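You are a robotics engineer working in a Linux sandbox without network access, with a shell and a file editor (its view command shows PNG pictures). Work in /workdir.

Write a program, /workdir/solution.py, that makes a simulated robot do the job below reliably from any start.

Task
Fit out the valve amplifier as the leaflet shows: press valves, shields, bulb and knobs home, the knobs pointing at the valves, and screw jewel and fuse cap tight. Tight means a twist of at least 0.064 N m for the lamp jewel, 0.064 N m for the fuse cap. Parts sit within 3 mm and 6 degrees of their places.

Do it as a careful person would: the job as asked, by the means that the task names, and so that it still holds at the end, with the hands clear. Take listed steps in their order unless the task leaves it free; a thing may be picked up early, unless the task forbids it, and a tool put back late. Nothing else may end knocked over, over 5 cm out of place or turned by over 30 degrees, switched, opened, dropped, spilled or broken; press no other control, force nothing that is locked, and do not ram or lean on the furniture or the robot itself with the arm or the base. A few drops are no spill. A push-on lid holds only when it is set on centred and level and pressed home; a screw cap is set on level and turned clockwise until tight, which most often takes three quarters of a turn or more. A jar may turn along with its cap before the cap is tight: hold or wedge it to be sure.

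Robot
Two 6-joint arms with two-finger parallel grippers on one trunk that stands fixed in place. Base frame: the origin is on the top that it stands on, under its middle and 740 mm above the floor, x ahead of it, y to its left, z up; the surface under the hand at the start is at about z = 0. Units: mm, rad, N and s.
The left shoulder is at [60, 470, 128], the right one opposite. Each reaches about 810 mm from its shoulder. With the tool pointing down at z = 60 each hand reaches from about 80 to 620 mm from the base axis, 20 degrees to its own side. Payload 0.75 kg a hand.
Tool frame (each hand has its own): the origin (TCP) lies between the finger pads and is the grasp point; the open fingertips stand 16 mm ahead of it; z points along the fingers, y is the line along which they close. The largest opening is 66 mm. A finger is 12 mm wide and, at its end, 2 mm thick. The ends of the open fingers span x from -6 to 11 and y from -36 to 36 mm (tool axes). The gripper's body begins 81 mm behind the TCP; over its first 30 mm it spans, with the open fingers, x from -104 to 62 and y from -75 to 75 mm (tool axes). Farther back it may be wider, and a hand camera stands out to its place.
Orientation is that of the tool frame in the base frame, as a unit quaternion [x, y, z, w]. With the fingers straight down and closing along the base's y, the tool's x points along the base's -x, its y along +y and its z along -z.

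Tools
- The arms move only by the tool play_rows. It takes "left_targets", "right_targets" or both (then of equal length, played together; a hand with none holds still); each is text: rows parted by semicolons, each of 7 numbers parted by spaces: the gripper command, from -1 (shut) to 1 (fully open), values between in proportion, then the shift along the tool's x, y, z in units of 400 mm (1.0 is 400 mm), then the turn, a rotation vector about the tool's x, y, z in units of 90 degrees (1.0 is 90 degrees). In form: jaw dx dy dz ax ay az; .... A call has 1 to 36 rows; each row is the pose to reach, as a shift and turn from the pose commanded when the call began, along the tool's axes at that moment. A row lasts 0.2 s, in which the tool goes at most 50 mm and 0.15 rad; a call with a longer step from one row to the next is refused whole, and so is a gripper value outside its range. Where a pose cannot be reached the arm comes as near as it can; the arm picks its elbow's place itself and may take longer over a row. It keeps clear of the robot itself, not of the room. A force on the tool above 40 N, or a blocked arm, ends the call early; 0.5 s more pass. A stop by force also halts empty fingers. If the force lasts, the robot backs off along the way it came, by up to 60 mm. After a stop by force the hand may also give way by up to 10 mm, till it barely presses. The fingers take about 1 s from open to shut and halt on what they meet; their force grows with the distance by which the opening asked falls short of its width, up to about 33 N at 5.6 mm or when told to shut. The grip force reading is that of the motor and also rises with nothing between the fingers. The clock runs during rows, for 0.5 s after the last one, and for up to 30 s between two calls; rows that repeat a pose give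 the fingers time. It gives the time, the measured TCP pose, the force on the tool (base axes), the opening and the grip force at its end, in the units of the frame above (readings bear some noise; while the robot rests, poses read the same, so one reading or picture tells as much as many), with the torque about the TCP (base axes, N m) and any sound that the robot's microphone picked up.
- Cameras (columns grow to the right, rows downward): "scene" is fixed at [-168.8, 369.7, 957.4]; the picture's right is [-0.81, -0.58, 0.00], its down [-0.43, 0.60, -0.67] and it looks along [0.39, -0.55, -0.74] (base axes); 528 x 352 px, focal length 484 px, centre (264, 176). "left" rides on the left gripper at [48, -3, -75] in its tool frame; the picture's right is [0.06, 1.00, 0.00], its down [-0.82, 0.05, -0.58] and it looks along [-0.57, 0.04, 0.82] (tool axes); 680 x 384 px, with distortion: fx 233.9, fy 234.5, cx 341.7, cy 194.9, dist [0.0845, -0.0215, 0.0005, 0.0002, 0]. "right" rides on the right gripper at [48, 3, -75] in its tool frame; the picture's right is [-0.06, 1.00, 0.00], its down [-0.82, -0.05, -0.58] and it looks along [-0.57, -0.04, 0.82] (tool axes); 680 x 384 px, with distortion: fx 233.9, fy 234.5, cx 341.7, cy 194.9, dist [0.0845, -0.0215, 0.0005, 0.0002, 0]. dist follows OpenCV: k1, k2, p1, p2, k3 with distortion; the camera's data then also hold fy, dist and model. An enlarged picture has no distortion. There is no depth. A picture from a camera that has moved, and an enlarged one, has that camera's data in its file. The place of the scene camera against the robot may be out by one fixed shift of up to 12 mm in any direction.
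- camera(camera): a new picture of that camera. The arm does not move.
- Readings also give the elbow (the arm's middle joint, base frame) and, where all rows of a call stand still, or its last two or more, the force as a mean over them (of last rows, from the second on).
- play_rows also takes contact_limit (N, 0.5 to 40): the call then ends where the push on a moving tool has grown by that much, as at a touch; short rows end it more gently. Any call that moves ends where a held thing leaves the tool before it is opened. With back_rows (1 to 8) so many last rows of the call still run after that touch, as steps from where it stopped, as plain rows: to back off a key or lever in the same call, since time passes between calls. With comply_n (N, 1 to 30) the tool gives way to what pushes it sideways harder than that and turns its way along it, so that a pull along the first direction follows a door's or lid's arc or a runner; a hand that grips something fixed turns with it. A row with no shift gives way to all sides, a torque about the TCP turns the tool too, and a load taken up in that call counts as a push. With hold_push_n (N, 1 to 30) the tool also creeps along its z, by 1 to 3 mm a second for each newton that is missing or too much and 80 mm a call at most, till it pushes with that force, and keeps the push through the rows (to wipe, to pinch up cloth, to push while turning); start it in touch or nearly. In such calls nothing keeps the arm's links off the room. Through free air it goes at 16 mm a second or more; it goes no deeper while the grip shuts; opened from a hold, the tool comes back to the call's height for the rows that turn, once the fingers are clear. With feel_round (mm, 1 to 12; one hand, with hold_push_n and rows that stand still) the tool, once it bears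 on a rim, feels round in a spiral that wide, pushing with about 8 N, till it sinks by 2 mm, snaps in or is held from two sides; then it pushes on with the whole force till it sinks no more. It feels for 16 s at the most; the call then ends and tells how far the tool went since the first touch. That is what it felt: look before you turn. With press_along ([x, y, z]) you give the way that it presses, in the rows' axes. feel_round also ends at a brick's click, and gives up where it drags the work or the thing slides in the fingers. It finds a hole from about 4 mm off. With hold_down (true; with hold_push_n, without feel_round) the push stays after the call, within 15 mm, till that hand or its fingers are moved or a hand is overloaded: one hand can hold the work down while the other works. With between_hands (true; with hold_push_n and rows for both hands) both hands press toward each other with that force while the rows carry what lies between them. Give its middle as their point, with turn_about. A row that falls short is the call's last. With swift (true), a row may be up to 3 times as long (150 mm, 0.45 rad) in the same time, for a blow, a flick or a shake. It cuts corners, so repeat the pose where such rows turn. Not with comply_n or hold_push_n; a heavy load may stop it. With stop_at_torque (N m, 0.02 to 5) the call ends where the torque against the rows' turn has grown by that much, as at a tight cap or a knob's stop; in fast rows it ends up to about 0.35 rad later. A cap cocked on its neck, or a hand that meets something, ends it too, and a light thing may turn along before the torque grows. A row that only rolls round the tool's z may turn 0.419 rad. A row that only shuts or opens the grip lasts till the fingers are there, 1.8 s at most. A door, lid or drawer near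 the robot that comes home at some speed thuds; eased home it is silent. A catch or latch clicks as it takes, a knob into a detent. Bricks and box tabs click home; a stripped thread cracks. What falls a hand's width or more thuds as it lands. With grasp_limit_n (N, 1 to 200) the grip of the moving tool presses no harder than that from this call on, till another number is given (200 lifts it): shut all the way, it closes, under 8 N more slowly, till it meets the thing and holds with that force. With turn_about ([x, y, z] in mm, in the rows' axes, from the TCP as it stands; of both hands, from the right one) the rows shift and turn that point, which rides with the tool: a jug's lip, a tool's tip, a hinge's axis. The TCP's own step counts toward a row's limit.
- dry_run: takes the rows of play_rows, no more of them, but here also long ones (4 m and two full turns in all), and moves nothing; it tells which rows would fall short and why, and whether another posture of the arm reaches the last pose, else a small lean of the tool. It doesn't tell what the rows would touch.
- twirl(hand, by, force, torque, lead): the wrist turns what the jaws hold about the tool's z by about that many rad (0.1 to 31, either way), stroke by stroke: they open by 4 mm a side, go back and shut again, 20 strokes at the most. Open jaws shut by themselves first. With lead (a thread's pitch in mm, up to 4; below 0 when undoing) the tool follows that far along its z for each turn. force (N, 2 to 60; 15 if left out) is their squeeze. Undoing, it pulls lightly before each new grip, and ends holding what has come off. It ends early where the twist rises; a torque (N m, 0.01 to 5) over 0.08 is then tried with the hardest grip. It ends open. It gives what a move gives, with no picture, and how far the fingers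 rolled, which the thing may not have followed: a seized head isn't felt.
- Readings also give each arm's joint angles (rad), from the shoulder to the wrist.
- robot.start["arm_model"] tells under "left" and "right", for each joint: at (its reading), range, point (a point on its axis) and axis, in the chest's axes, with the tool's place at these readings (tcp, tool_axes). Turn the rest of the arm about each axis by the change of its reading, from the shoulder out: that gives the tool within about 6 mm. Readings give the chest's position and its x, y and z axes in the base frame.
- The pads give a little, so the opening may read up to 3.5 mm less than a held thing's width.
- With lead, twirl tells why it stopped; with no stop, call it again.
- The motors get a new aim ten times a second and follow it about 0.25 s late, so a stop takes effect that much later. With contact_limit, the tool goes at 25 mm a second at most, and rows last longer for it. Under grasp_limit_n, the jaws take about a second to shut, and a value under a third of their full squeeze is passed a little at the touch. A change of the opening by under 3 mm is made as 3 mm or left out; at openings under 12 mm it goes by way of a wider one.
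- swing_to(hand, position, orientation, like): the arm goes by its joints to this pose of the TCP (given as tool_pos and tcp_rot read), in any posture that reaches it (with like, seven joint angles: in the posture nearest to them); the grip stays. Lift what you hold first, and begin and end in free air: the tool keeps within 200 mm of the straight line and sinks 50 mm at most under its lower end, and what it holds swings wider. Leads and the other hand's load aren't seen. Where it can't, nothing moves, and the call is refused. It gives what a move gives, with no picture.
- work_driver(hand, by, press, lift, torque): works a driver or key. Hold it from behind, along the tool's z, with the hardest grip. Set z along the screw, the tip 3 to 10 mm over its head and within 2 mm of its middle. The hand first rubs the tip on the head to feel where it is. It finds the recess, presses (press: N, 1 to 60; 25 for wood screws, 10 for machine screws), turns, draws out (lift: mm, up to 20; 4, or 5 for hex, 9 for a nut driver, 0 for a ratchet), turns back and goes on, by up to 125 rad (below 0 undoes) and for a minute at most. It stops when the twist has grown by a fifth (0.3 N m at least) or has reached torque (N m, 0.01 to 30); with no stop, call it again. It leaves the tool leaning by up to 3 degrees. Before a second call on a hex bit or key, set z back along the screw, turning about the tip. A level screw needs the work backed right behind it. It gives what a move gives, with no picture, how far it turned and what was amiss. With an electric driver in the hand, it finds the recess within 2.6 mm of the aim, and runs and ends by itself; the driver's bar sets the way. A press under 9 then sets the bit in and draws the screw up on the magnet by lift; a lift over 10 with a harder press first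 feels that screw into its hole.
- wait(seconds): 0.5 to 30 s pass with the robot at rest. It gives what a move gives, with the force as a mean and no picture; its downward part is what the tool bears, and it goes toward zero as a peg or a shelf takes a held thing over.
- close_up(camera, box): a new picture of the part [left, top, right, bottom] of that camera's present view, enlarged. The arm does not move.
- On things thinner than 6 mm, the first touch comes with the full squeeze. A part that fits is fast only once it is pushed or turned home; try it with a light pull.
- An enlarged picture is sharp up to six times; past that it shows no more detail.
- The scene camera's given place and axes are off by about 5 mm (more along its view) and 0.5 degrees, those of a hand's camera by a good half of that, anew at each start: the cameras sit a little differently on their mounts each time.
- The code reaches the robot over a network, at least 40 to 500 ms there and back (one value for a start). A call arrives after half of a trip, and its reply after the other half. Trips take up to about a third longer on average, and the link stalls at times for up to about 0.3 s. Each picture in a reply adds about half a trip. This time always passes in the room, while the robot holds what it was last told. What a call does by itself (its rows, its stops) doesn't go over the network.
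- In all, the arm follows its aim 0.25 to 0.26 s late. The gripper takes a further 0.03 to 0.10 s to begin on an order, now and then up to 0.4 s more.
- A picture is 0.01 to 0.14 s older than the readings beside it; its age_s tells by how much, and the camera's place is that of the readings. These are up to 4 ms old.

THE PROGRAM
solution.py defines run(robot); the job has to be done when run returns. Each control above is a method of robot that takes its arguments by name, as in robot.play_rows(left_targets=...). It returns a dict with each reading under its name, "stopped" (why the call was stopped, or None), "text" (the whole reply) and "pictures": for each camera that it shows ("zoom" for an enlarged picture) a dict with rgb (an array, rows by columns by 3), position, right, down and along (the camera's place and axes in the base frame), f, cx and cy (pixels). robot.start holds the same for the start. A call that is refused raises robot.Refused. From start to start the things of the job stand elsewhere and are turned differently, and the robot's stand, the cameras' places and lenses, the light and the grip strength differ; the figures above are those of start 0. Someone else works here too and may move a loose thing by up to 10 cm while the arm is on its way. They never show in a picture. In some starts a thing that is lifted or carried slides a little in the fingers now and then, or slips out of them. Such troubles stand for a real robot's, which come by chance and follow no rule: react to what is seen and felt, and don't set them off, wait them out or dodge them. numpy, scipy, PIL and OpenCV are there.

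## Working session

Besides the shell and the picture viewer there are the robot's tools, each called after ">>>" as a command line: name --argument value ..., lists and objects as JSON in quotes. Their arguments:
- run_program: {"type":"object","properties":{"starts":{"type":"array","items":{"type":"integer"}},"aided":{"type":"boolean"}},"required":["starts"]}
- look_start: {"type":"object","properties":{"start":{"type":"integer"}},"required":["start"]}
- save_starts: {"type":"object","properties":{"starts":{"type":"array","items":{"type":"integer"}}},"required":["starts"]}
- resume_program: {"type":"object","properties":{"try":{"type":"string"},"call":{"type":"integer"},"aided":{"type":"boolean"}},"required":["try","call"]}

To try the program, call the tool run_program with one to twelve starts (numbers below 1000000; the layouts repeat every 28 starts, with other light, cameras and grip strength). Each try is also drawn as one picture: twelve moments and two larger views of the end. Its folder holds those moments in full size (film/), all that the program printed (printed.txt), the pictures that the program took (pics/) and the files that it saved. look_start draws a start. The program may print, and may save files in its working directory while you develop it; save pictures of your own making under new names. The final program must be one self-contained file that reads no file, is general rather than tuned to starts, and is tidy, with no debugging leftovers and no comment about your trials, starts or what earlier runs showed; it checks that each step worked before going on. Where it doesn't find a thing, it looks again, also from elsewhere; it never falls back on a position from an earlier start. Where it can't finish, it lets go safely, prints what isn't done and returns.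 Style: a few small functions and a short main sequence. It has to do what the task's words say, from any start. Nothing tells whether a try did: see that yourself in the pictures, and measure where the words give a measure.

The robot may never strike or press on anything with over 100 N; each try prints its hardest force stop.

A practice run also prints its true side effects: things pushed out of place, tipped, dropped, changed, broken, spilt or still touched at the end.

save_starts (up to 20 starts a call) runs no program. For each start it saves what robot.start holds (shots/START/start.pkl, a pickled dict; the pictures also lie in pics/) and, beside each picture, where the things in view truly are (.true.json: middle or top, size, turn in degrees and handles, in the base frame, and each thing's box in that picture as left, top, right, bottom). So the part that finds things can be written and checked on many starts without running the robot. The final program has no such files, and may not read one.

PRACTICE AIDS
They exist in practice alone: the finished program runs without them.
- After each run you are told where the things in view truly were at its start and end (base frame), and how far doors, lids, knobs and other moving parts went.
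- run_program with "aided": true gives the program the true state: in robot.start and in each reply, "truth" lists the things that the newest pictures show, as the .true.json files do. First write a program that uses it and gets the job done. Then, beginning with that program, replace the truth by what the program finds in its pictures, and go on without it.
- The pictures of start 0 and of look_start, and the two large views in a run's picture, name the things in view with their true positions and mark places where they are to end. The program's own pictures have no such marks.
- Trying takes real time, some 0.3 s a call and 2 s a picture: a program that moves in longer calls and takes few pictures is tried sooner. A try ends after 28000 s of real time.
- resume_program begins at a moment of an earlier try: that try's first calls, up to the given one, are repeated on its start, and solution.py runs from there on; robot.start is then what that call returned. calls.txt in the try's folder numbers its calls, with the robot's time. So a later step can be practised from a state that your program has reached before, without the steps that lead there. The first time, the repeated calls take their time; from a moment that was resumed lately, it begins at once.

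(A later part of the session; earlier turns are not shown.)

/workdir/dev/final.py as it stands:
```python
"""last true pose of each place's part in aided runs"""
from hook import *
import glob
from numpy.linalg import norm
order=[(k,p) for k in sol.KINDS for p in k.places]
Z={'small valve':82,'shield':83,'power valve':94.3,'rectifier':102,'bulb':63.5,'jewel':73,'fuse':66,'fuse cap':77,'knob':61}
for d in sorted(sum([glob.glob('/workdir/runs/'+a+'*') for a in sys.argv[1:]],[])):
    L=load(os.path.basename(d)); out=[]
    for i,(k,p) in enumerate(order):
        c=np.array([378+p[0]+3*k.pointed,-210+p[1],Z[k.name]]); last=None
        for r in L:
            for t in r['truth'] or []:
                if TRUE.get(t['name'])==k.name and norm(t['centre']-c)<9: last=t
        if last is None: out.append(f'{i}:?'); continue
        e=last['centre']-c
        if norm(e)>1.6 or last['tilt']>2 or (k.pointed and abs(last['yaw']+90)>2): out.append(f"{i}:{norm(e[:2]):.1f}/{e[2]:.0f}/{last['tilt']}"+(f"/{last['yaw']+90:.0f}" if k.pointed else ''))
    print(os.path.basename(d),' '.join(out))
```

>>> run_program --starts '[42,43,45,46,47,1008,1037,1066,1097,1126,1157,1191]' --aided true

```text
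start 42: the program ran to its end; ended at 1131 s after 784 calls; force stops 0; side effects: none; picture: runs/034_start42/film.png
truly, at the start (base frame, mm): glass fuse middle [364.0, -438.0, 24.0], turned -80.0 degrees; small valve middle [253.0, -19.0, 43.0], turned -81.0 degrees; valve shield middle [265.0, -510.0, 40.0], turned -80.0 degrees; small valve middle [337.0, -6.0, 43.0], turned -81.0 degrees; valve shield middle [344.0, -497.0, 40.0], turned -80.0 degrees; small valve middle [421.0, 8.0, 43.0], turned -81.0 degrees; valve shield middle [423.0, -483.0, 40.0], turned -80.0 degrees; power valve middle [245.0, 34.0, 49.0], turned -81.0 degrees; power valve middle [329.0, 48.0, 49.0], turned -81.0 degrees; rectifier valve middle [412.0, 61.0, 57.0], turned -81.0 degrees; lamp jewel middle [305.0, -449.0, 20.0], turned -80.0 degrees; fuse cap middle [423.0, -428.0, 17.0], turned -80.0 degrees; pointer knob middle [188.0, -87.0, 8.0], turned -73.0 degrees; pointer knob middle [287.0, -207.0, 8.0], turned -142.0 degrees; pointer knob middle [202.0, -218.0, 8.0], turned -78.0 degrees; pointer knob middle [249.0, -272.0, 8.0], turned -59.0 degrees
truly, at the end (base frame, mm): valve shield middle [378.0, -84.0, 83.0], turned -20.0 degrees; valve shield middle [378.0, -176.0, 83.0], turned -20.0 degrees; valve shield middle [378.0, -130.0, 83.0], turned -36.0 degrees; power valve middle [378.0, -228.0, 94.0], turned -111.0 degrees; power valve middle [378.0, -281.0, 95.0], turned -91.0 degrees; rectifier valve middle [377.0, -335.0, 102.0], turned -111.0 degrees; lamp jewel middle [322.0, -301.0, 73.0], turned -46.0 degrees; fuse cap middle [322.0, -343.0, 77.0], turned -66.0 degrees; pointer knob middle [325.0, -126.0, 61.0], turned -90.0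 degrees; pointer knob middle [325.0, -258.0, 61.0], turned -90.0 degrees; pointer knob middle [325.0, -82.0, 61.0], turned -90.0 degrees; pointer knob middle [325.0, -214.0, 61.0], turned -90.0 degrees; pointer knob middle [325.0, -170.0, 61.0], turned -90.0 degrees; ukulele leaflet middle [617.0, 440.0, 133.0], turned -90.0 degrees; valve block middle [333.0, 22.0, 10.0], turned -81.0 degrees; spares board middle [342.0, -470.0, 10.0], turned -80.0 degrees

start 43: the program ran to its end; ended at 1110 s after 809 calls; force stops 0; side effects: none; picture: runs/034_start43/film.png
truly, at the start (base frame, mm): glass fuse middle [372.0, -424.0, 24.0], turned -95.0 degrees; small valve middle [277.0, -27.0, 43.0], turned -77.0 degrees; valve shield middle [258.0, -468.0, 40.0], turned -95.0 degrees; small valve middle [360.0, -8.0, 43.0], turned -77.0 degrees; valve shield middle [337.0, -475.0, 40.0], turned -95.0 degrees; small valve middle [443.0, 10.0, 43.0], turned -77.0 degrees; valve shield middle [417.0, -482.0, 40.0], turned -95.0 degrees; power valve middle [265.0, 26.0, 49.0], turned -77.0 degrees; power valve middle [348.0, 45.0, 49.0], turned -77.0 degrees; rectifier valve middle [431.0, 63.0, 57.0], turned -77.0 degrees; pilot bulb middle [252.0, -413.0, 21.0], turned -95.0 degrees; lamp jewel middle [312.0, -418.0, 20.0], turned -95.0 degrees; fuse cap middle [432.0, -429.0, 17.0], turned -95.0 degrees; pointer knob middle [176.0, -75.0, 8.0], turned -39.0 degrees; pointer knob middle [266.0, -149.0, 8.0], turned -138.0 degrees; pointer knob middle [194.0, -195.0, 8.0], turned -55.0 degrees
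truly, at the end (base frame, mm): valve shield middle [378.0, -84.0, 83.0], turned -42.0 degrees; valve shield middle [378.0, -130.0, 83.0], turned -41.0 degrees; valve shield middle [378.0, -176.0, 83.0], turned -41.0 degrees; power valve middle [378.0, -228.0, 94.0], turned -108.0 degrees; power valve middle [378.0, -280.0, 94.0], turned -87.0 degrees; rectifier valve middle [377.0, -335.0, 102.0], turned -108.0 degrees; lamp jewel middle [322.0, -301.0, 73.0], turned -75.0 degrees; fuse cap middle [322.0, -343.0, 77.0], turned -81.0 degrees; pointer knob middle [325.0, -126.0, 61.0], turned -90.0 degrees; pointer knob middle [325.0, -258.0, 61.0], turned -90.0 degrees; pointer knob middle [325.0, -170.0, 61.0], turned -90.0 degrees; pointer knob middle [325.0, -82.0, 61.0], turned -90.0 degrees; pointer knob middle [325.0, -214.0, 61.0], turned -90.0 degrees; ukulele leaflet middle [617.0, 440.0, 133.0], turned -90.0 degrees; valve block middle [354.0, 20.0, 10.0], turned -78.0 degrees; spares board middle [340.0, -446.0, 10.0], turned -95.0 degrees

start 45: the program ran to its end; ended at 1412 s after 833 calls; force stops 0; side effects: none; picture: runs/034_start45/film.png
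truly, at the start (base frame, mm): glass fuse middle [377.0, -426.0, 24.0], turned -82.0 degrees; small valve middle [292.0, 14.0, 43.0], turned -90.0 degrees; valve shield middle [275.0, -495.0, 40.0], turned -82.0 degrees; small valve middle [377.0, 15.0, 43.0], turned -90.0 degrees; valve shield middle [354.0, -484.0, 40.0], turned -82.0 degrees; small valve middle [461.0, 16.0, 43.0], turned -90.0 degrees; valve shield middle [434.0, -472.0, 40.0], turned -82.0 degrees; power valve middle [291.0, 68.0, 49.0], turned -90.0 degrees; power valve middle [376.0, 69.0, 49.0], turned -90.0 degrees; rectifier valve middle [461.0, 70.0, 57.0], turned -90.0 degrees; lamp jewel middle [317.0, -434.0, 20.0], turned -82.0 degrees; fuse cap middle [436.0, -418.0, 17.0], turned -82.0 degrees; pointer knob middle [216.0, -48.0, 8.0], turned -75.0 degrees; pointer knob middle [239.0, -128.0, 8.0], turned -103.0 degrees; pointer knob middle [248.0, -208.0, 8.0], turned -83.0 degrees; pointer knob middle [170.0, -215.0, 8.0], turned -36.0 degrees
truly, at the end (base frame, mm): valve shield middle [378.0, -176.0, 83.0], turned -22.0 degrees; valve shield middle [378.0, -130.0, 83.0], turned -38.0 degrees; valve shield middle [378.0, -84.0, 83.0], turned -39.0 degrees; power valve middle [378.0, -228.0, 94.0], turned -120.0 degrees; power valve middle [378.0, -280.0, 94.0], turned -110.0 degrees; rectifier valve middle [377.0, -335.0, 102.0], turned -120.0 degrees; lamp jewel middle [322.0, -301.0, 73.0], turned -61.0 degrees; fuse cap middle [322.0, -343.0, 77.0], turned -41.0 degrees; pointer knob middle [325.0, -126.0, 61.0], turned -90.0 degrees; pointer knob middle [325.0, -170.0, 61.0], turned -90.0 degrees; pointer knob middle [325.0, -214.0, 61.0], turned -91.0 degrees; pointer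 knob middle [325.0, -82.0, 61.0], turned -90.0 degrees; pointer knob middle [325.0, -258.0, 61.0], turned -90.0 degrees; ukulele leaflet middle [617.0, 440.0, 133.0], turned -90.0 degrees; ukulele back middle [378.0, 708.0, 13.0], turned 180.0 degrees; spares board middle [353.0, -457.0, 10.0], turned -82.0 degrees

start 46: the program ran to its end; ended at 1503 s after 1038 calls; force stops 0; side effects: none; picture: runs/034_start46/film.png
truly, at the start (base frame, mm): glass fuse middle [359.0, -441.0, 24.0], turned -57.0 degrees; small valve middle [263.0, 7.0, 43.0], turned -89.0 degrees; valve shield middle [297.0, -547.0, 40.0], turned -57.0 degrees; small valve middle [348.0, 8.0, 43.0], turned -89.0 degrees; valve shield middle [364.0, -503.0, 40.0], turned -57.0 degrees; small valve middle [433.0, 9.0, 43.0], turned -89.0 degrees; valve shield middle [431.0, -459.0, 40.0], turned -57.0 degrees; power valve middle [262.0, 61.0, 49.0], turned -89.0 degrees; power valve middle [347.0, 62.0, 49.0], turned -89.0 degrees; rectifier valve middle [432.0, 63.0, 57.0], turned -89.0 degrees; pilot bulb middle [259.0, -507.0, 21.0], turned -57.0 degrees; lamp jewel middle [309.0, -474.0, 20.0], turned -57.0 degrees; fuse cap middle [409.0, -408.0, 17.0], turned -57.0 degrees; pointer knob middle [150.0, -205.0, 8.0], turned -87.0 degrees; pointer knob middle [282.0, -229.0, 8.0], turned -106.0 degrees; pointer knob middle [214.0, -129.0, 8.0], turned -51.0 degrees
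truly, at the end (base frame, mm): valve shield middle [378.0, -130.0, 83.0], turned 13.0 degrees; valve shield middle [378.0, -176.0, 83.0], turned -1.0 degrees; valve shield middle [378.0, -84.0, 83.0], turned -6.0 degrees; power valve middle [378.0, -228.0, 94.0], turned -119.0 degrees; power valve middle [379.0, -279.0, 95.0], turned -110.0 degrees; rectifier valve middle [378.0, -334.0, 102.0], turned -120.0 degrees; lamp jewel middle [322.0, -301.0, 73.0], turned -25.0 degrees; fuse cap middle [322.0, -343.0, 77.0], turned -66.0 degrees; pointer knob middle [325.0, -170.0, 61.0], turned -90.0 degrees; pointer knob middle [325.0, -258.0, 61.0], turned -89.0 degrees; pointer knob middle [325.0, -82.0, 61.0], turned -90.0 degrees; pointer knob middle [325.0, -126.0, 61.0], turned -89.0 degrees; pointer knob middle [325.0, -214.0, 61.0], turned -90.0 degrees; ukulele leaflet middle [617.0, 440.0, 133.0], turned -90.0 degrees; valve block middle [347.0, 38.0, 10.0], turned -90.0 degrees; spares board middle [351.0, -480.0, 10.0], turned -57.0 degrees
2 small valve: it does not go into its place;

start 47: the program ran to its end; ended at 1433 s after 958 calls; force stops 0; side effects: none; picture: runs/034_start47/film.png
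truly, at the start (base frame, mm): glass fuse middle [335.0, -434.0, 24.0], turned -106.0 degrees; small valve middle [243.0, 9.0, 43.0], turned -87.0 degrees; valve shield middle [214.0, -456.0, 40.0], turned -106.0 degrees; small valve middle [328.0, 13.0, 43.0], turned -87.0 degrees; valve shield middle [291.0, -478.0, 40.0], turned -106.0 degrees; small valve middle [413.0, 17.0, 43.0], turned -87.0 degrees; valve shield middle [368.0, -500.0, 40.0], turned -106.0 degrees; power valve middle [240.0, 63.0, 49.0], turned -87.0 degrees; power valve middle [325.0, 67.0, 49.0], turned -87.0 degrees; rectifier valve middle [410.0, 71.0, 57.0], turned -87.0 degrees; lamp jewel middle [277.0, -418.0, 20.0], turned -106.0 degrees; fuse cap middle [393.0, -450.0, 17.0], turned -106.0 degrees; pointer knob middle [280.0, -172.0, 8.0], turned -97.0 degrees; pointer knob middle [193.0, -162.0, 8.0], turned -142.0 degrees; pointer knob middle [276.0, -276.0, 8.0], turned -70.0 degrees; pointer knob middle [180.0, -216.0, 8.0], turned -73.0 degrees
truly, at the end (base frame, mm): valve shield middle [378.0, -176.0, 83.0], turned -74.0 degrees; valve shield middle [378.0, -84.0, 83.0], turned -53.0 degrees; valve shield middle [378.0, -130.0, 83.0], turned -42.0 degrees; power valve middle [378.0, -228.0, 94.0], turned -117.0 degrees; power valve middle [379.0, -279.0, 95.0], turned -111.0 degrees; rectifier valve middle [378.0, -334.0, 102.0], turned -87.0 degrees; lamp jewel middle [322.0, -301.0, 73.0], turned -81.0 degrees; fuse cap middle [322.0, -343.0, 77.0], turned -76.0 degrees; pointer knob middle [325.0, -258.0, 61.0], turned -90.0 degrees; pointer knob middle [325.0, -170.0, 61.0], turned -89.0 degrees; pointer knob middle [325.0, -214.0, 61.0], turned -90.0 degrees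; pointer knob middle [325.0, -82.0, 61.0], turned -90.0 degrees; pointer knob middle [325.0, -126.0, 61.0], turned -90.0 degrees; ukulele leaflet middle [617.0, 440.0, 133.0], turned -90.0 degrees; spares board middle [302.0, -452.0, 10.0], turned -106.0 degrees; valve block middle [327.0, 42.0, 10.0], turned -87.0 degrees
3 shield: it is not where it was seen; 8 rectifier: the hand does not get down to it;

start 1008: the program ran to its end; ended at 1132 s after 791 calls; force stops 0; side effects: none; picture: runs/034_start1008/film.png
truly, at the start (base frame, mm): glass fuse middle [365.0, -450.0, 24.0], turned -72.0 degrees; small valve middle [212.0, -6.0, 43.0], turned -86.0 degrees; valve shield middle [277.0, -535.0, 40.0], turned -72.0 degrees; small valve middle [297.0, 0.0, 43.0], turned -86.0 degrees; valve shield middle [353.0, -511.0, 40.0], turned -72.0 degrees; small valve middle [382.0, 6.0, 43.0], turned -86.0 degrees; valve shield middle [429.0, -486.0, 40.0], turned -72.0 degrees; power valve middle [209.0, 48.0, 49.0], turned -86.0 degrees; power valve middle [293.0, 54.0, 49.0], turned -86.0 degrees; rectifier valve middle [378.0, 60.0, 57.0], turned -86.0 degrees; pilot bulb middle [251.0, -487.0, 21.0], turned -72.0 degrees; lamp jewel middle [308.0, -469.0, 20.0], turned -72.0 degrees; fuse cap middle [422.0, -431.0, 17.0], turned -72.0 degrees; pointer knob middle [166.0, -122.0, 8.0], turned -55.0 degrees; pointer knob middle [279.0, -182.0, 8.0], turned -154.0 degrees; pointer knob middle [184.0, -200.0, 8.0], turned -115.0 degrees
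truly, at the end (base frame, mm): valve shield middle [378.0, -176.0, 83.0], turned -3.0 degrees; valve shield middle [378.0, -84.0, 83.0], turned -6.0 degrees; valve shield middle [378.0, -130.0, 83.0], turned -22.0 degrees; power valve middle [378.0, -228.0, 94.0], turned -114.0 degrees; power valve middle [379.0, -279.0, 95.0], turned -106.0 degrees; rectifier valve middle [378.0, -334.0, 102.0], turned -116.0 degrees; lamp jewel middle [322.0, -301.0, 73.0], turned -41.0 degrees; fuse cap middle [322.0, -343.0, 77.0], turned -62.0 degrees; pointer knob middle [325.0, -126.0, 61.0], turned -90.0 degrees; pointer knob middle [325.0, -258.0, 61.0], turned -90.0 degrees; pointer knob middle [325.0, -214.0, 61.0], turned -90.0 degrees; pointer knob middle [325.0, -82.0, 61.0], turned -90.0 degrees; pointer knob middle [325.0, -170.0, 61.0], turned -90.0 degrees; ukulele leaflet middle [617.0, 440.0, 133.0], turned -90.0 degrees; valve block middle [295.0, 28.0, 10.0], turned -86.0 degrees; brace rest middle [198.0, 448.0, 4.0], turned -90.0 degrees

start 1037: the program ran to its end; ended at 1439 s after 813 calls; force stops 0; side effects: none; picture: runs/034_start1037/film.png
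truly, at the start (base frame, mm): glass fuse middle [356.0, -399.0, 24.0], turned -81.0 degrees; small valve middle [293.0, -27.0, 43.0], turned -87.0 degrees; valve shield middle [256.0, -469.0, 40.0], turned -81.0 degrees; small valve middle [378.0, -22.0, 43.0], turned -87.0 degrees; valve shield middle [335.0, -457.0, 40.0], turned -81.0 degrees; small valve middle [463.0, -17.0, 43.0], turned -87.0 degrees; valve shield middle [414.0, -444.0, 40.0], turned -81.0 degrees; power valve middle [290.0, 27.0, 49.0], turned -87.0 degrees; power valve middle [374.0, 32.0, 49.0], turned -87.0 degrees; rectifier valve middle [459.0, 37.0, 57.0], turned -87.0 degrees; pilot bulb middle [237.0, -417.0, 21.0], turned -81.0 degrees; lamp jewel middle [297.0, -408.0, 20.0], turned -81.0 degrees; fuse cap middle [415.0, -389.0, 17.0], turned -81.0 degrees; pointer knob middle [175.0, -103.0, 8.0], turned -64.0 degrees; pointer knob middle [165.0, -207.0, 8.0], turned -124.0 degrees; pointer knob middle [271.0, -174.0, 8.0], turned -105.0 degrees
truly, at the end (base frame, mm): valve shield middle [378.0, -84.0, 83.0], turned -38.0 degrees; small valve middle [378.0, -130.0, 82.0], turned -117.0 degrees; valve shield middle [378.0, -130.0, 83.0], turned -37.0 degrees; valve shield middle [378.0, -176.0, 83.0], turned -37.0 degrees; power valve middle [379.0, -228.0, 94.0], turned -116.0 degrees; power valve middle [378.0, -280.0, 94.0], turned -96.0 degrees; rectifier valve middle [378.0, -335.0, 102.0], turned -106.0 degrees; lamp jewel middle [322.0, -301.0, 73.0], turned -68.0 degrees; fuse cap middle [322.0, -343.0, 77.0], turned -59.0 degrees; pointer knob middle [325.0, -126.0, 61.0], turned -90.0 degrees; pointer knob middle [325.0, -170.0, 61.0], turned -90.0 degrees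; pointer knob middle [325.0, -258.0, 61.0], turned -90.0 degrees; pointer knob middle [325.0, -82.0, 61.0], turned -90.0 degrees; pointer knob middle [325.0, -214.0, 61.0], turned -90.0 degrees; brace rest middle [198.0, 448.0, 4.0], turned -90.0 degrees; spares board middle [332.0, -430.0, 10.0], turned -81.0 degrees
12 fuse cap: it is not where it was seen;

start 1066: the program ran to its end; ended at 1326 s after 810 calls; force stops 0; side effects: none; picture: runs/034_start1066/film.png
truly, at the start (base frame, mm): glass fuse middle [377.0, -426.0, 24.0], turned -96.0 degrees; small valve middle [196.0, -8.0, 43.0], turned -91.0 degrees; valve shield middle [262.0, -468.0, 40.0], turned -96.0 degrees; small valve middle [281.0, -10.0, 43.0], turned -91.0 degrees; valve shield middle [341.0, -476.0, 40.0], turned -96.0 degrees; small valve middle [366.0, -11.0, 43.0], turned -91.0 degrees; valve shield middle [421.0, -485.0, 40.0], turned -96.0 degrees; power valve middle [197.0, 46.0, 49.0], turned -91.0 degrees; power valve middle [282.0, 44.0, 49.0], turned -91.0 degrees; rectifier valve middle [367.0, 43.0, 57.0], turned -91.0 degrees; lamp jewel middle [317.0, -419.0, 20.0], turned -96.0 degrees; fuse cap middle [437.0, -432.0, 17.0], turned -96.0 degrees; pointer knob middle [277.0, -189.0, 8.0], turned -97.0 degrees; pointer knob middle [227.0, -103.0, 8.0], turned -153.0 degrees; pointer knob middle [274.0, -233.0, 8.0], turned -79.0 degrees; pointer knob middle [219.0, -174.0, 8.0], turned -64.0 degrees
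truly, at the end (base frame, mm): valve shield middle [378.0, -84.0, 83.0], turned -42.0 degrees; small valve middle [378.0, -130.0, 82.0], turned -112.0 degrees; valve shield middle [378.0, -130.0, 83.0], turned -41.0 degrees; valve shield middle [378.0, -176.0, 83.0], turned -42.0 degrees; power valve middle [378.0, -228.0, 94.0], turned -121.0 degrees; power valve middle [378.0, -280.0, 94.0], turned -111.0 degrees; rectifier valve middle [378.0, -334.0, 102.0], turned -121.0 degrees; lamp jewel middle [322.0, -301.0, 73.0], turned -75.0 degrees; fuse cap middle [322.0, -343.0, 77.0], turned -63.0 degrees; pointer knob middle [325.0, -258.0, 61.0], turned -90.0 degrees; pointer knob middle [325.0, -170.0, 61.0], turned -90.0 degrees; pointer knob middle [325.0, -214.0, 61.0], turned -90.0 degrees; pointer knob middle [325.0, -82.0, 61.0], turned -91.0 degrees; pointer knob middle [325.0, -126.0, 61.0], turned -90.0 degrees; ukulele leaflet middle [617.0, 440.0, 133.0], turned -90.0 degrees; valve block middle [282.0, 18.0, 10.0], turned -91.0 degrees
12 fuse cap: it is not where it was seen;

start 1097: the program ran to its end; ended at 1316 s after 816 calls; force stops 0; side effects: none; picture: runs/034_start1097/film.png
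truly, at the start (base frame, mm): glass fuse middle [363.0, -469.0, 24.0], turned -120.0 degrees; small valve middle [231.0, -12.0, 43.0], turned -81.0 degrees; valve shield middle [240.0, -462.0, 40.0], turned -120.0 degrees; small valve middle [315.0, 1.0, 43.0], turned -81.0 degrees; valve shield middle [310.0, -501.0, 40.0], turned -120.0 degrees; small valve middle [398.0, 15.0, 43.0], turned -81.0 degrees; valve shield middle [379.0, -541.0, 40.0], turned -120.0 degrees; power valve middle [222.0, 41.0, 49.0], turned -81.0 degrees; power valve middle [306.0, 55.0, 49.0], turned -81.0 degrees; rectifier valve middle [390.0, 68.0, 57.0], turned -81.0 degrees; pilot bulb middle [258.0, -410.0, 21.0], turned -120.0 degrees; lamp jewel middle [311.0, -440.0, 20.0], turned -120.0 degrees; fuse cap middle [415.0, -499.0, 17.0], turned -120.0 degrees; pointer knob middle [236.0, -90.0, 8.0], turned -60.0 degrees; pointer knob middle [174.0, -254.0, 8.0], turned -155.0 degrees; pointer knob middle [258.0, -147.0, 8.0], turned -53.0 degrees
truly, at the end (base frame, mm): valve shield middle [378.0, -84.0, 83.0], turned -74.0 degrees; small valve middle [378.0, -130.0, 82.0], turned -111.0 degrees; valve shield middle [378.0, -130.0, 83.0], turned -63.0 degrees; small valve middle [378.0, -176.0, 82.0], turned -103.0 degrees; valve shield middle [378.0, -176.0, 83.0], turned -61.0 degrees; power valve middle [378.0, -228.0, 94.0], turned -111.0 degrees; power valve middle [378.0, -280.0, 94.0], turned -102.0 degrees; rectifier valve middle [376.0, -335.0, 103.0], turned -111.0 degrees; lamp jewel middle [322.0, -301.0, 73.0], turned -99.0 degrees; fuse cap middle [322.0, -343.0, 77.0], turned -88.0 degrees; pointer knob middle [325.0, -126.0, 61.0], turned -90.0 degrees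; pointer knob middle [325.0, -258.0, 61.0], turned -89.0 degrees; pointer knob middle [325.0, -170.0, 61.0], turned -90.0 degrees; pointer knob middle [325.0, -82.0, 61.0], turned -90.0 degrees; pointer knob middle [325.0, -214.0, 61.0], turned -90.0 degrees; valve block middle [309.0, 30.0, 10.0], turned -81.0 degrees
8 rectifier: the hand does not get down to it;

start 1126: the program ran to its end; ended at 1391 s after 824 calls; force stops 0; side effects: none; picture: runs/034_start1126/film.png
truly, at the start (base frame, mm): glass fuse middle [350.0, -400.0, 24.0], turned -87.0 degrees; small valve middle [286.0, -11.0, 43.0], turned -94.0 degrees; valve shield middle [242.0, -459.0, 40.0], turned -87.0 degrees; small valve middle [371.0, -16.0, 43.0], turned -94.0 degrees; valve shield middle [322.0, -455.0, 40.0], turned -87.0 degrees; small valve middle [456.0, -22.0, 43.0], turned -94.0 degrees; valve shield middle [402.0, -451.0, 40.0], turned -87.0 degrees; power valve middle [290.0, 43.0, 49.0], turned -94.0 degrees; power valve middle [374.0, 37.0, 49.0], turned -94.0 degrees; rectifier valve middle [459.0, 32.0, 57.0], turned -94.0 degrees; pilot bulb middle [230.0, -406.0, 21.0], turned -87.0 degrees; lamp jewel middle [290.0, -403.0, 20.0], turned -87.0 degrees; fuse cap middle [410.0, -397.0, 17.0], turned -87.0 degrees; pointer knob middle [230.0, -95.0, 8.0], turned -59.0 degrees; pointer knob middle [205.0, -155.0, 8.0], turned -112.0 degrees; pointer knob middle [282.0, -269.0, 8.0], turned -100.0 degrees
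truly, at the end (base frame, mm): valve shield middle [378.0, -176.0, 83.0], turned -38.0 degrees; small valve middle [378.0, -130.0, 82.0], turned -115.0 degrees; valve shield middle [378.0, -130.0, 83.0], turned -40.0 degrees; small valve middle [378.0, -176.0, 82.0], turned -104.0 degrees; valve shield middle [378.0, -84.0, 83.0], turned -40.0 degrees; power valve middle [378.0, -228.0, 94.0], turned -124.0 degrees; power valve middle [378.0, -280.0, 94.0], turned -114.0 degrees; rectifier valve middle [378.0, -334.0, 102.0], turned -113.0 degrees; lamp jewel middle [322.0, -301.0, 73.0], turned -77.0 degrees; fuse cap middle [322.0, -343.0, 77.0], turned -105.0 degrees; pointer knob middle [325.0, -126.0, 61.0], turned -90.0 degrees; pointer knob middle [325.0, -170.0, 61.0], turned -90.0 degrees; pointer knob middle [325.0, -258.0, 61.0], turned -88.0 degrees; pointer knob middle [325.0, -82.0, 61.0], turned -89.0 degrees; pointer knob middle [325.0, -214.0, 61.0], turned -90.0 degrees; spares board middle [323.0, -429.0, 10.0], turned -87.0 degrees

start 1157: the program ran to its end; ended at 1237 s after 839 calls; force stops 0; side effects: none; picture: runs/034_start1157/film.png
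truly, at the start (base frame, mm): glass fuse middle [320.0, -409.0, 24.0], turned -100.0 degrees; small valve middle [218.0, 7.0, 43.0], turned -101.0 degrees; valve shield middle [202.0, -442.0, 40.0], turned -100.0 degrees; small valve middle [302.0, -9.0, 43.0], turned -101.0 degrees; valve shield middle [281.0, -457.0, 40.0], turned -100.0 degrees; small valve middle [385.0, -25.0, 43.0], turned -101.0 degrees; valve shield middle [360.0, -471.0, 40.0], turned -100.0 degrees; power valve middle [229.0, 60.0, 49.0], turned -101.0 degrees; power valve middle [312.0, 44.0, 49.0], turned -101.0 degrees; rectifier valve middle [396.0, 28.0, 57.0], turned -101.0 degrees; lamp jewel middle [261.0, -398.0, 20.0], turned -100.0 degrees; fuse cap middle [379.0, -420.0, 17.0], turned -100.0 degrees; pointer knob middle [162.0, -117.0, 8.0], turned -43.0 degrees; pointer knob middle [255.0, -155.0, 8.0], turned -138.0 degrees; pointer knob middle [196.0, -209.0, 8.0], turned -82.0 degrees; pointer knob middle [244.0, -254.0, 8.0], turned 0.0 degrees
truly, at the end (base frame, mm): small valve middle [379.0, -84.0, 83.0], turned -122.0 degrees; valve shield middle [378.0, -176.0, 83.0], turned -53.0 degrees; small valve middle [378.0, -130.0, 82.0], turned -112.0 degrees; valve shield middle [378.0, -130.0, 83.0], turned -40.0 degrees; valve shield middle [378.0, -84.0, 83.0], turned -41.0 degrees; power valve middle [379.0, -228.0, 94.0], turned -130.0 degrees; power valve middle [378.0, -280.0, 94.0], turned -111.0 degrees; rectifier valve middle [377.0, -334.0, 102.0], turned -131.0 degrees; lamp jewel middle [322.0, -301.0, 73.0], turned -87.0 degrees; fuse cap middle [322.0, -343.0, 77.0], turned -93.0 degrees; pointer knob middle [325.0, -82.0, 61.0], turned -89.0 degrees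; pointer knob middle [325.0, -258.0, 61.0], turned -90.0 degrees; pointer knob middle [325.0, -170.0, 61.0], turned -90.0 degrees; pointer knob middle [325.0, -126.0, 61.0], turned -90.0 degrees; pointer knob middle [325.0, -214.0, 61.0], turned -90.0 degrees; ukulele leaflet middle [617.0, 440.0, 133.0], turned -90.0 degrees
9 bulb: the hand does not get down to it;

start 1191: the program ran to its end; ended at 1283 s after 807 calls; force stops 0; side effects: none; picture: runs/034_start1191/film.png
truly, at the start (base frame, mm): glass fuse middle [372.0, -423.0, 24.0], turned -95.0 degrees; small valve middle [277.0, -26.0, 43.0], turned -77.0 degrees; valve shield middle [258.0, -468.0, 40.0], turned -95.0 degrees; small valve middle [360.0, -8.0, 43.0], turned -77.0 degrees; valve shield middle [338.0, -475.0, 40.0], turned -95.0 degrees; small valve middle [443.0, 11.0, 43.0], turned -77.0 degrees; valve shield middle [417.0, -481.0, 40.0], turned -95.0 degrees; power valve middle [265.0, 26.0, 49.0], turned -77.0 degrees; power valve middle [348.0, 45.0, 49.0], turned -77.0 degrees; rectifier valve middle [431.0, 63.0, 57.0], turned -77.0 degrees; pilot bulb middle [252.0, -413.0, 21.0], turned -95.0 degrees; lamp jewel middle [312.0, -418.0, 20.0], turned -95.0 degrees; fuse cap middle [432.0, -428.0, 17.0], turned -95.0 degrees; pointer knob middle [176.0, -75.0, 8.0], turned -39.0 degrees; pointer knob middle [266.0, -149.0, 8.0], turned -138.0 degrees; pointer knob middle [194.0, -195.0, 8.0], turned -55.0 degrees
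truly, at the end (base frame, mm): valve shield middle [378.0, -84.0, 83.0], turned -41.0 degrees; valve shield middle [378.0, -130.0, 83.0], turned -43.0 degrees; valve shield middle [378.0, -176.0, 83.0], turned -42.0 degrees; power valve middle [377.0, -229.0, 95.0], turned -108.0 degrees; power valve middle [378.0, -280.0, 94.0], turned -87.0 degrees; rectifier valve middle [378.0, -334.0, 102.0], turned -107.0 degrees; lamp jewel middle [322.0, -301.0, 73.0], turned -75.0 degrees; fuse cap middle [322.0, -343.0, 77.0], turned -88.0 degrees; pointer knob middle [325.0, -126.0, 61.0], turned -90.0 degrees; pointer knob middle [325.0, -258.0, 61.0], turned -90.0 degrees; pointer knob middle [325.0, -170.0, 61.0], turned -90.0 degrees; pointer knob middle [325.0, -82.0, 61.0], turned -89.0 degrees; pointer knob middle [325.0, -214.0, 61.0], turned -90.0 degrees; ukulele leaflet middle [617.0, 440.0, 133.0], turned -90.0 degrees; valve block middle [354.0, 20.0, 10.0], turned -78.0 degrees; spares board middle [344.0, -447.0, 10.0], turned -96.0 degrees
```

```bash
cd /workdir && python dev/final.py 034; python dev/summ.py 034
```

```text
034_start1008 
034_start1037 
034_start1066 
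034_start1097 8:2.2/1/2
034_start1126 
034_start1157 
034_start1191 6:1.4/1/3
034_start42 
034_start43 
034_start45 
034_start46 
034_start47 
034_start1008 t ['1090'] 8: e1.9,0.1,0.3/1 | 10: s9 T-0.16 STOP2 | 12: s10 T-0.04 STOP2 | 14: e0.2,0.0,0.6/4 | 16: miss1
034_start1037 t ['1386'] 10: s9 T0.00 STOP2 | 12: s10 T-0.14 STOP2 [is not where it was seen] | 13: miss1 | 16: miss1
034_start1066 t ['1277'] 10: s9 T-0.15 STOP2 | 12: s10 T-0.17 STOP2 [is not where it was seen] | 13: miss1
034_start1097 t ['1243'] 10: s9 T-0.14 STOP2 | 12: s10 T-0.14 STOP2 | 17: e1.9,-0.2,0.3/0 miss1
034_start1126 t ['1316'] 7: e-0.5,-0.1,-2.3/1 | 10: s9 T-0.13 STOP2 | 12: s10 T-0.09 STOP2 | 13: e-0.0,-0.0,1.0/4 e-0.5,0.4,0.6/4 miss1 | 14: miss1 | 15: e0.2,0.7,0.5/4 e0.1,-0.1,0.1/4 miss1 | 17: e0.0,-0.5,-1.0/7 miss1
034_start1157 t ['1178'] 6: e1.1,-0.6,-2.4/2 | 10: s9 T-0.13 STOP2 | 12: s10 T-0.15 STOP2 | 13: e1.8,0.4,-2.0/1 miss1 | 14: miss1 | 16: miss1 | 17: miss1
034_start1191 t ['1232'] 6: e-2.3,0.6,0.6/1 | 10: s9 T-0.15 STOP2 | 12: s10 T-0.12 STOP2 | 13: miss1 | 17: e-2.1,-0.3,0.6/1
034_start42 t ['1089'] 10: s9 T-0.14 STOP2 | 12: s10 T-0.14 STOP2 | 17: e-3.9,1.4,-0.6/0
034_start43 t ['1066'] 5: miss1 | 10: s9 T-0.14 STOP2 | 12: s10 T-0.12 STOP2 | 15: miss1 | 17: e-2.9,-0.2,0.9/1
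034_start45 t ['1358'] 2: e0.0,0.2,-0.7/5 miss3 | 10: s9 T-0.12 STOP2 | 12: s10 T-0.13 STOP2
034_start46 t ['1457'] 1: e1.9,0.2,0.1/1 | 2: e1.2,-0.0,-0.3/5 e0.7,-0.4,-0.3/3 e0.6,-0.0,-0.3/3 e-0.3,-0.3,-0.2/9 miss11 [does not go into its place] | 6: e1.8,0.0,-1.5/0 | 10: s9 T-0.12 STOP2 | 12: s10 T-0.11 STOP2 | 15: miss1 | 16: miss1
034_start47 t ['1388'] 2: e1.0,0.8,-0.5/10 e0.8,-0.1,0.4/7 e0.3,0.9,0.5/6 miss6 | 3: [is not where it was seen] | 7: e1.3,0.8,-3.9/2 | 10: s9 T-0.14 STOP2 | 12: s10 T-0.14 STOP2 | 17: e-1.9,-0.2,0.5/0
```

```bash
cd /workdir && sed -n '/^== 2 /,/^== 3 /p' runs/034_start45/trace.txt | grep -v "^  pic" | cut -c1-130 | head -100
```

```text
== 2 call 95 t 205
small valve (0, 34)
    96 take z 132.3 yaw 50 err 1.5 1.6 8.3 -0.1 1.3 push 0 F [ 1  0 -3] T -0.02 o 28.2
    97 take z 131.2 yaw 51 err -0.3 2.0 7.2 0.3 0.3 push 0 F [-3 -4 -1] T 0.07 o 28.2
    100 take z 130.9 yaw 50 err -13.6 -14.9 6.9 0.2 0.3 push 0 F [-6 -8 -3] T 0.02 o 32.2
    101 take z 56.2 yaw 50 err 0.6 3.7 13.7 0.2 0.9 push 0 F [ 9 10  1] T 0.01 o 32.2
    102 take z 35.6 yaw 50 err -1.3 1.7 5.1 0.2 0.7 push 0 F [ 8 11  0] T -0.01 o 32.2
    104 take z 28.7 yaw 50 err -0.7 0.8 3.2 0.1 0.7 push 0 F [ 8 10  1] T -0.01 o 32.2
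    105 take z -5.9 yaw 50 err -0.6 -0.6 -5.7 0.1 0.4 push 0 F [ 0 -1  2] T 0.00 o 32.2
    106 take z -17.7 yaw 50 err 0.9 0.4 -2.2 0.0 0.4 push 0 F [0 1 2] T -0.01 o 32.2
    grip 0 err [-0.1 -0.6 -6.5] o 19.3
    108 take z 1.3 yaw 50 err 1.9 1.2 6.8 0.2 1.4 push 0 F [ 1  1 -3] T -0.01 o 19.3
    109 take z 26.1 yaw 50 err 1.3 0.5 6.6 0.3 1.4 push 0 F [ 1  0 -3] T 0.01 o 19.3
  took, opening 19.3 held [ 8.1  0.  27.6] grasp [ 84. 226. -15.  50.  20.] yaw 40 head 0
    110 hover z 132.2 yaw 50 err -19.8 -21.6 8.2 0.3 0.4 push 0 F [ 1  3 -2] T 0.03 o 19.3
    111 hover z 131.8 yaw 40 err 0.2 2.4 7.8 -0.1 0.8 push 0 F [3 5 1] T -0.02 o 19.3
    112 hover z 50.0 yaw 40 err 1.2 1.9 5.6 -0.1 0.3 push 0 F [1 0 2] T -0.02 o 19.3
    113 hover z 32.1 yaw 40 err 1.0 1.1 2.7 -0.2 0.3 push 0 F [0 0 2] T 0.02 o 19.3
  seat [ 0.   0.  -0.  40.  19.8] tip [ 8.1  0.  27.6] opening 19.3 TRUE 0.5,-0.8,-0.1/0
    115 lead z 24.3 yaw 40 err -1.0 1.5 1.9 0.3 0.4 push 0 F [0 1 2] T 0.02 o 19.3
    116 lead z 18.1 yaw 40 err -0.0 1.0 0.7 0.2 0.3 push 0 F [0 2 2] T 0.01 o 19.3
    117 lead z 13.0 yaw 40 err -0.6 0.3 0.6 0.2 0.4 push 0 F [0 1 1] T 0.01 o 19.3
    118 lead z 10.9 yaw 40 err 1.0 -1.0 -0.0 0.0 0.2 push 0 F [0 0 2] T -0.01 o 19.3
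    119 lead z 9.1 yaw 40 err 1.3 -0.7 -0.3 0.0 0.2 push 0 F [0 0 3] T 0.00 o 19.3
    120 lead z 8.2 yaw 40 err 0.4 0.1 0.3 0.1 0.4 push 0 F [0 2 4] T 0.01 o 19.3
    121 lead z 7.7 yaw 40 err 0.5 0.1 1.3 0.2 0.6 push 0 F [0 0 4] T 0.01 o 19.3
    122 lead z 7.4 yaw 40 err 0.5 0.2 2.5 0.2 0.6 push 0 F [-1  0  6] T -0.01 o 19.3
    123 lead z 6.9 yaw 40 err 0.4 0.2 3.5 0.2 0.6 push 0 F [-3 -2 10] T -0.02 o 19.3
    124 lead z 6.6 yaw 40 err 0.4 0.1 4.7 0.2 0.6 push 0 F [-6 -6 13] T -0.05 o 19.3
    125 lead z 6.5 yaw 40 err 0.5 0.3 6.1 0.2 0.7 push 0 F [-8 -6 15] T -0.03 o 19.3
  MISS
    126 lead z 22.6 yaw 40 err 1.6 0.4 3.2 0.4 1.1 push 0 F [ 0  0 -3] T -0.04 o 19.3
    127 hover z 133.2 yaw 40 err 0.3 2.1 9.2 0.3 1.3 push 0 F [ 0  1 -2] T 0.02 o 19.3
    128 hover z 134.1 yaw 40 err 0.2 2.0 10.1 0.3 1.3 push 0 F [ 0  0 -3] T 0.03 o 19.3
    129 hover z 50.0 yaw 40 err 1.1 1.9 5.6 -0.2 0.4 push 0 F [0 0 2] T 0.02 o 19.3
    130 hover z 32.8 yaw 40 err 0.1 1.5 3.4 0.0 0.5 push 0 F [1 1 2] T 0.00 o 19.3
  seat [ 0.   0.  -0.  40.  19.8] tip [ 8.   0.  27.3] opening 19.3 TRUE -0.1,-0.8,-0.6/0
    132 lead z 24.4 yaw 40 err -0.5 0.9 2.0 0.2 0.3 push 0 F [0 1 1] T -0.02 o 19.3
    133 lead z 18.1 yaw 40 err 0.6 0.2 0.7 0.1 0.3 push 0 F [1 1 2] T -0.04 o 19.3
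    134 lead z 12.2 yaw 40 err 0.4 -0.4 -0.2 0.0 0.3 push 0 F [ 1 -1  2] T -0.02 o 19.3
    135 lead z 10.8 yaw 40 err 0.4 -0.4 -0.1 -0.0 0.3 push 0 F [0 0 2] T -0.04 o 19.3
    136 lead z 9.1 yaw 40 err 0.5 0.4 -0.3 -0.1 0.4 push 0 F [-1  0  5] T -0.01 o 19.3
    137 lead z 8.3 yaw 40 err 0.3 0.2 0.4 -0.0 0.4 push 0 F [1 0 4] T -0.01 o 19.3
    138 lead z 7.9 yaw 40 err 0.5 0.3 1.5 -0.0 0.4 push 0 F [-1 -2  5] T -0.01 o 19.3
    139 lead z 7.6 yaw 40 err 0.4 0.4 2.7 -0.0 0.4 push 0 F [-2 -2  6] T -0.02 o 19.3
    140 lead z 7.2 yaw 40 err 0.5 0.4 3.8 -0.2 0.6 push 0 F [-4 -4 15] T -0.04 o 19.3
    141 lead z 7.3 yaw 40 err 0.6 0.5 5.4 -0.1 0.8 push 0 F [-5 -5 14] T -0.07 o 19.3
    142 lead z 7.3 yaw 40 err 0.5 0.5 6.9 -0.1 0.8 push 0 F [-7 -6 18] T -0.03 o 19.3
  MISS
    143 lead z 23.0 yaw 40 err 1.4 1.1 3.6 -0.1 1.3 push 0 F [ 0  0 -4] T 0.00 o 19.3
    144 hover z 133.6 yaw 40 err 0.6 2.6 9.6 0.2 1.2 push 0 F [ 1  1 -4] T -0.02 o 19.3
    145 hover z 135.3 yaw 40 err 0.8 2.9 11.3 0.1 1.4 push 0 F [-1 -1 -3] T 0.02 o 19.3
    146 hover z 49.7 yaw 40 err 1.1 2.4 5.3 0.1 0.6 push 0 F [0 0 2] T -0.01 o 19.3
    147 hover z 32.9 yaw 40 err 0.3 1.1 3.5 -0.1 0.5 push 0 F [1 0 2] T -0.04 o 19.3
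  seat [ 0.   0.   0.  40.  19.8] tip [ 8.   0.1 27.2] opening 19.3 TRUE 0.1,-1.0,-1.1/0
    149 lead z 23.6 yaw 40 err 0.1 0.5 1.2 -0.1 0.6 push 0 F [1 0 3] T -0.01 o 19.3
    150 lead z 17.8 yaw 40 err 0.4 0.5 0.4 -0.2 0.6 push 0 F [2 0 2] T -0.04 o 19.3
    151 lead z 13.0 yaw 40 err -0.1 0.2 0.6 -0.2 0.6 push 0 F [0 1 3] T -0.08 o 19.3
    152 lead z 11.4 yaw 40 err 0.2 0.3 0.5 -0.1 0.6 push 0 F [0 0 1] T 0.02 o 19.3
    153 lead z 9.9 yaw 40 err -0.4 -0.3 0.5 -0.1 0.4 push 0 F [ 0 -1  1] T -0.02 o 19.3
    154 lead z 9.5 yaw 40 err -0.2 -0.1 1.6 -0.1 0.5 push 0 F [-6 -7 13] T -0.04 o 19.3
    155 lead z 9.5 yaw 40 err -0.2 -0.2 3.1 -0.0 0.5 push 0 F [-5 -4 13] T -0.03 o 19.3
    156 lead z 9.5 yaw 40 err -0.2 -0.2 4.6 -0.0 0.6 push 0 F [-6 -5 15] T -0.05 o 19.3
    157 lead z 9.3 yaw 40 err 0.1 0.2 5.9 -0.1 0.8 push 0 F [-7 -6 16] T -0.02 o 19.3
    158 lead z 9.2 yaw 40 err 0.7 0.7 7.3 -0.1 1.1 push 0 F [-7 -6 17] T -0.02 o 19.3
    159 lead z 9.1 yaw 40 err 1.1 0.9 8.7 -0.1 1.2 push 0 F [-7 -6 18] T -0.03 o 19.3
  MISS
    160 lead z 22.5 yaw 40 err 0.6 1.5 3.1 0.5 1.1 push 0 F [ 1  1 -3] T 0.02 o 19.3
    161 hover z 132.2 yaw 40 err 0.5 2.4 8.2 0.1 1.1 push 0 F [ 0  0 -3] T 0.00 o 19.3
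    162 hover z 131.4 yaw 40 err -0.3 2.3 7.4 0.0 1.0 push 0 F [4 4 2] T 0.00 o 19.3
    163 hover z 49.4 yaw 40 err 1.4 3.2 5.0 0.0 0.6 push 0 F [1 2 1] T 0.00 o 19.3
    164 hover z 32.2 yaw 40 err -0.2 2.0 2.8 0.0 0.7 push 0 F [1 0 2] T -0.01 o 19.3
  seat [-0.   0.  -0.  40.  24.1] tip [ 9.3  0.1 26.2] opening 19.3 TRUE 0.0,0.2,-0.7/5
    166 lead z 26.9 yaw 40 err -0.3 0.7 4.5 0.4 0.8 push 0 F [4 5 0] T 0.00 o 19.3
    167 lead z 17.5 yaw 40 err -0.3 0.2 0.1 0.3 0.6 push 0 F [0 0 2] T 0.00 o 19.3
    168 lead z 11.7 yaw 40 err -0.1 0.5 -0.7 0.4 0.5 push 0 F [1 1 2] T -0.04 o 19.3
    169 lead z 10.3 yaw 40 err -0.5 0.1 -0.6 0.4 0.5 push 0 F [0 1 3] T -0.03 o 19.3
    170 lead z 9.4 yaw 40 err -0.1 0.5 -0.0 0.4 0.5 push 0 F [1 1 3] T -0.02 o 19.3
    171 lead z 8.5 yaw 40 err 1.3 1.3 0.6 0.4 0.9 push 0 F [0 1 3] T -0.01 o 19.3
    172 lead z 8.0 yaw 40 err 1.4 1.3 1.6 0.4 1.0 push 0 F [2 0 5] T -0.01 o 19.3
    173 lead z 7.7 yaw 40 err 1.3 1.6 2.8 0.4 1.1 push 0 F [0 0 6] T -0.01 o 19.3
    174 lead z 7.3 yaw 40 err 1.3 1.6 3.9 0.4 1.1 push 0 F [-3 -1  9] T -0.07 o 19.3
    175 lead z 6.7 yaw 40 err 1.5 1.4 4.8 0.3 1.1 push 0 F [-4 -4 15] T -0.03 o 19.3
    176 lead z 6.6 yaw 40 err 1.6 1.4 6.2 0.3 1.3 push 0 F [-5 -4 14] T 0.00 o 19.3
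    177 lead z 5.5 yaw 40 err 1.3 1.2 6.6 0.3 1.3 push 0 F [-5 -4 14] T -0.03 o 19.3
  led in
    178 heard: snap
    178 press z 1.3 yaw 40 err 1.5 1.4 2.4 0.3 1.1 push 15 F [ 0  0 22] T 0.02 o 19.3
    179 letgo z 1.3 yaw 40 err 1.6 1.5 2.4 0.1 1.2 push 0 F [-1 -1 10] T 0.00 o 19.3
    181 letgo z 73.7 yaw 40 err 0.5 1.4 3.3 0.4 1.0 push 0 F [ 0  1 -3] T 0.02 o 28.3
== 3 call 181 t 323
```

```bash
cd /workdir && for s in 46 47; do sed -n '/^== 2 /,/^== 3 /p' runs/034_start$s/trace.txt | grep -E -B1 "MISS|led in|seat|took|TROUBLE|snap" | grep -v -E "^--|^  pic|hover z" | cut -c1-130 | head -70; done
```

```text
    112 take z 29.2 yaw 50 err 0.4 2.1 9.6 0.3 1.4 push 0 F [ 0  0 -2] T -0.01 o 19.4
  took, opening 19.4 held [10.7  0.  33.1] grasp [ 54. 219. -15.  50.  20.] yaw 40 head 0
  seat [-0.   0.   0.  40.  20.3] tip [10.7  0.  33.1] opening 19.4 TRUE 1.1,-0.0,-0.0/0
    128 lead z 7.2 yaw 40 err 1.1 0.8 6.8 0.1 1.3 push 0 F [-5 -6 17] T -0.04 o 19.4
  MISS
  seat [ 0.   0.   0.  40.  22.3] tip [10.8  0.  32.3] opening 19.4 TRUE 1.0,0.3,-0.5/2
    145 lead z 7.3 yaw 40 err 0.8 0.3 6.9 -0.0 1.2 push 0 F [-6 -6 16] T -0.06 o 19.4
  MISS
  seat [-0.   0.   0.  40.  22.5] tip [10.7  0.  32.5] opening 19.4 TRUE 0.6,-0.2,-0.1/0
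    163 lead z 8.1 yaw 40 err 1.7 1.2 9.2 -0.2 1.4 push 0 F [-7 -6 17] T -0.05 o 19.4
  MISS
  seat [-0.   0.   0.  40.  26.5] tip [12.3  0.2 31.3] opening 19.4 TRUE 1.2,-0.0,-0.3/5
    180 lead z 7.5 yaw 40 err 1.7 1.5 7.1 -0.1 1.5 push 0 F [-6 -4 17] T -0.06 o 19.4
  MISS
  seat [-0.   0.   0.  40.  25.7] tip [11.9  0.2 31.5] opening 19.4 TRUE 0.3,-0.5,-0.5/0
    197 lead z 7.2 yaw 40 err 2.8 0.4 6.8 -0.2 1.6 push 0 F [-6 -6 16] T -0.08 o 19.4
  MISS
  seat [-0.   0.   0.  40.  28.3] tip [12.6  0.3 30.8] opening 19.4 TRUE 0.7,-0.4,-0.3/3
    215 lead z 6.8 yaw 40 err 0.5 2.6 7.9 0.1 1.4 push 0 F [-10  -6  17] T -0.04 o 19.4
  MISS
  seat [-0.   0.   0.  40.  29.7] tip [13.   0.2 30.2] opening 19.4 TRUE 0.6,-0.0,-0.3/3
    233 lead z 8.3 yaw 40 err 2.1 1.6 9.4 -0.1 1.7 push 0 F [-8 -6 18] T -0.07 o 19.4
  MISS
  seat [ 0.   0.   0.  40.  38.9] tip [15.8  0.4 27.9] opening 19.0 TRUE -0.3,-0.3,-0.2/9
    252 lead z 7.0 yaw 40 err 3.4 2.4 9.6 -0.1 2.1 push 0 F [-9 -8 18] T -0.11 o 19.0
  MISS
    253 lead z 23.0 yaw 40 err 1.2 2.6 3.6 0.0 1.4 push 0 F [ 0 -1 -3] T 0.03 o 19.0
TROUBLE small valve: it does not go into its place
    295 take z 27.6 yaw 50 err 0.1 2.4 8.1 0.4 0.5 push 0 F [ 1  1 -3] T 0.00 o 19.2
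  took, opening 19.2 held [ 8.   0.  28.2] grasp [ 55. 218. -15.  50.  20.] yaw 40 head 0
  seat [ 0.   0.  -0.  40.  19.4] tip [ 8.   0.  28.2] opening 19.2 TRUE 0.8,0.1,0.1/1
    311 lead z 7.7 yaw 40 err 0.6 -0.1 7.3 -0.5 0.0 push 0 F [-7 -6 16] T -0.06 o 19.2
  MISS
  seat [-0.   0.  -0.  40.  18.9] tip [ 7.2 -0.2 27.9] opening 19.2 TRUE 0.5,0.6,-0.8/1
    328 lead z 7.0 yaw 40 err 0.8 0.2 6.6 -0.5 0.1 push 0 F [-6 -5 18] T -0.04 o 19.2
  MISS
  seat [ 0.   0.  -0.  40.  19.5] tip [ 7.5 -0.2 28.1] opening 19.2 TRUE 0.6,0.3,0.2/1
    343 lead z 9.3 yaw 40 err 0.6 0.1 5.9 -0.1 0.0 push 0 F [-7 -6 17] T -0.02 o 19.0
  MISS
  seat [ 0.   0.  -0.  40.  20.7] tip [ 7.6  0.3 27.6] opening 19.0 TRUE 0.2,-0.1,-0.5/2
    360 lead z 5.7 yaw 40 err 1.7 1.3 5.3 0.0 0.7 push 0 F [-2 -2 12] T -0.04 o 19.0
  led in
    361 heard: snap
    111 take z 26.3 yaw 50 err 0.4 -0.9 6.8 0.3 1.1 push 0 F [ 1  1 -3] T -0.01 o 19.2
  took, opening 19.2 held [11.2  0.  34. ] grasp [ 35. 226. -16.  50.  20.] yaw 40 head 0
  seat [ 0.   0.   0.  40.  20.5] tip [11.2  0.  34. ] opening 19.2 TRUE 1.6,0.2,0.2/1
    130 lead z 7.7 yaw 40 err 3.8 3.6 11.8 0.1 2.4 push 0 F [-5 -6 19] T -0.03 o 19.2
  MISS
  seat [ 0.   0.   0.  40.  30.5] tip [14.5 -0.1 31.5] opening 19.2 TRUE 1.0,0.8,-0.5/10
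    150 lead z 6.4 yaw 40 err 2.3 2.7 10.5 0.2 2.2 push 0 F [-8 -7 17] T -0.07 o 19.2
  MISS
  seat [-0.  -0.   0.  40.  36.9] tip [16.6  0.1 29.7] opening 19.2 TRUE 0.8,-0.1,0.4/7
    168 lead z 8.8 yaw 41 err 1.4 1.9 9.9 0.6 2.2 push 0 F [-9 -7 17] T -0.07 o 19.2
  MISS
  seat [ 0.   0.  -0.  40.  42.5] tip [18.3  0.1 28. ] opening 19.2 TRUE 0.3,0.9,0.5/6
    187 lead z 6.6 yaw 40 err 1.7 1.9 9.2 0.5 2.1 push 0 F [-10  -7  18] T -0.08 o 19.2
  MISS
  seat [-0.   0.   0.  40.  43.5] tip [18.6  0.3 27.7] opening 19.2 TRUE 0.4,0.6,0.2/1
    211 lead z 5.7 yaw 40 err 6.1 3.4 15.8 0.4 2.9 push 0 F [-8 -7 17] T 0.00 o 19.2
  led in
  seat [ 0.   0.   0.  40.  48.3] tip [20.   0.1 25.9] opening 19.2 TRUE 0.4,0.3,0.3/0
    230 lead z 9.1 yaw 40 err 0.1 1.9 10.2 0.3 1.0 push 0 F [-9 -9 16] T 0.05 o 19.2
  MISS
  seat [-0.   0.  -0.  40.  50.4] tip [20.4 -0.2 25.4] opening 19.2 TRUE -0.9,0.7,0.9/2
    252 lead z 8.7 yaw 40 err 0.5 2.7 15.8 0.3 -0.2 push 0 F [-4 -6 17] T 0.08 o 19.2
  MISS
  seat [ 0.   0.   0.  40.  50.3] tip [20.4  0.1 25.2] opening 19.2 TRUE -0.7,0.4,1.3/2
    272 lead z 5.9 yaw 41 err 1.8 1.8 10.0 0.5 -0.6 push 0 F [ 0 -2 12] T 0.04 o 19.2
  led in
    273 heard: snap
```

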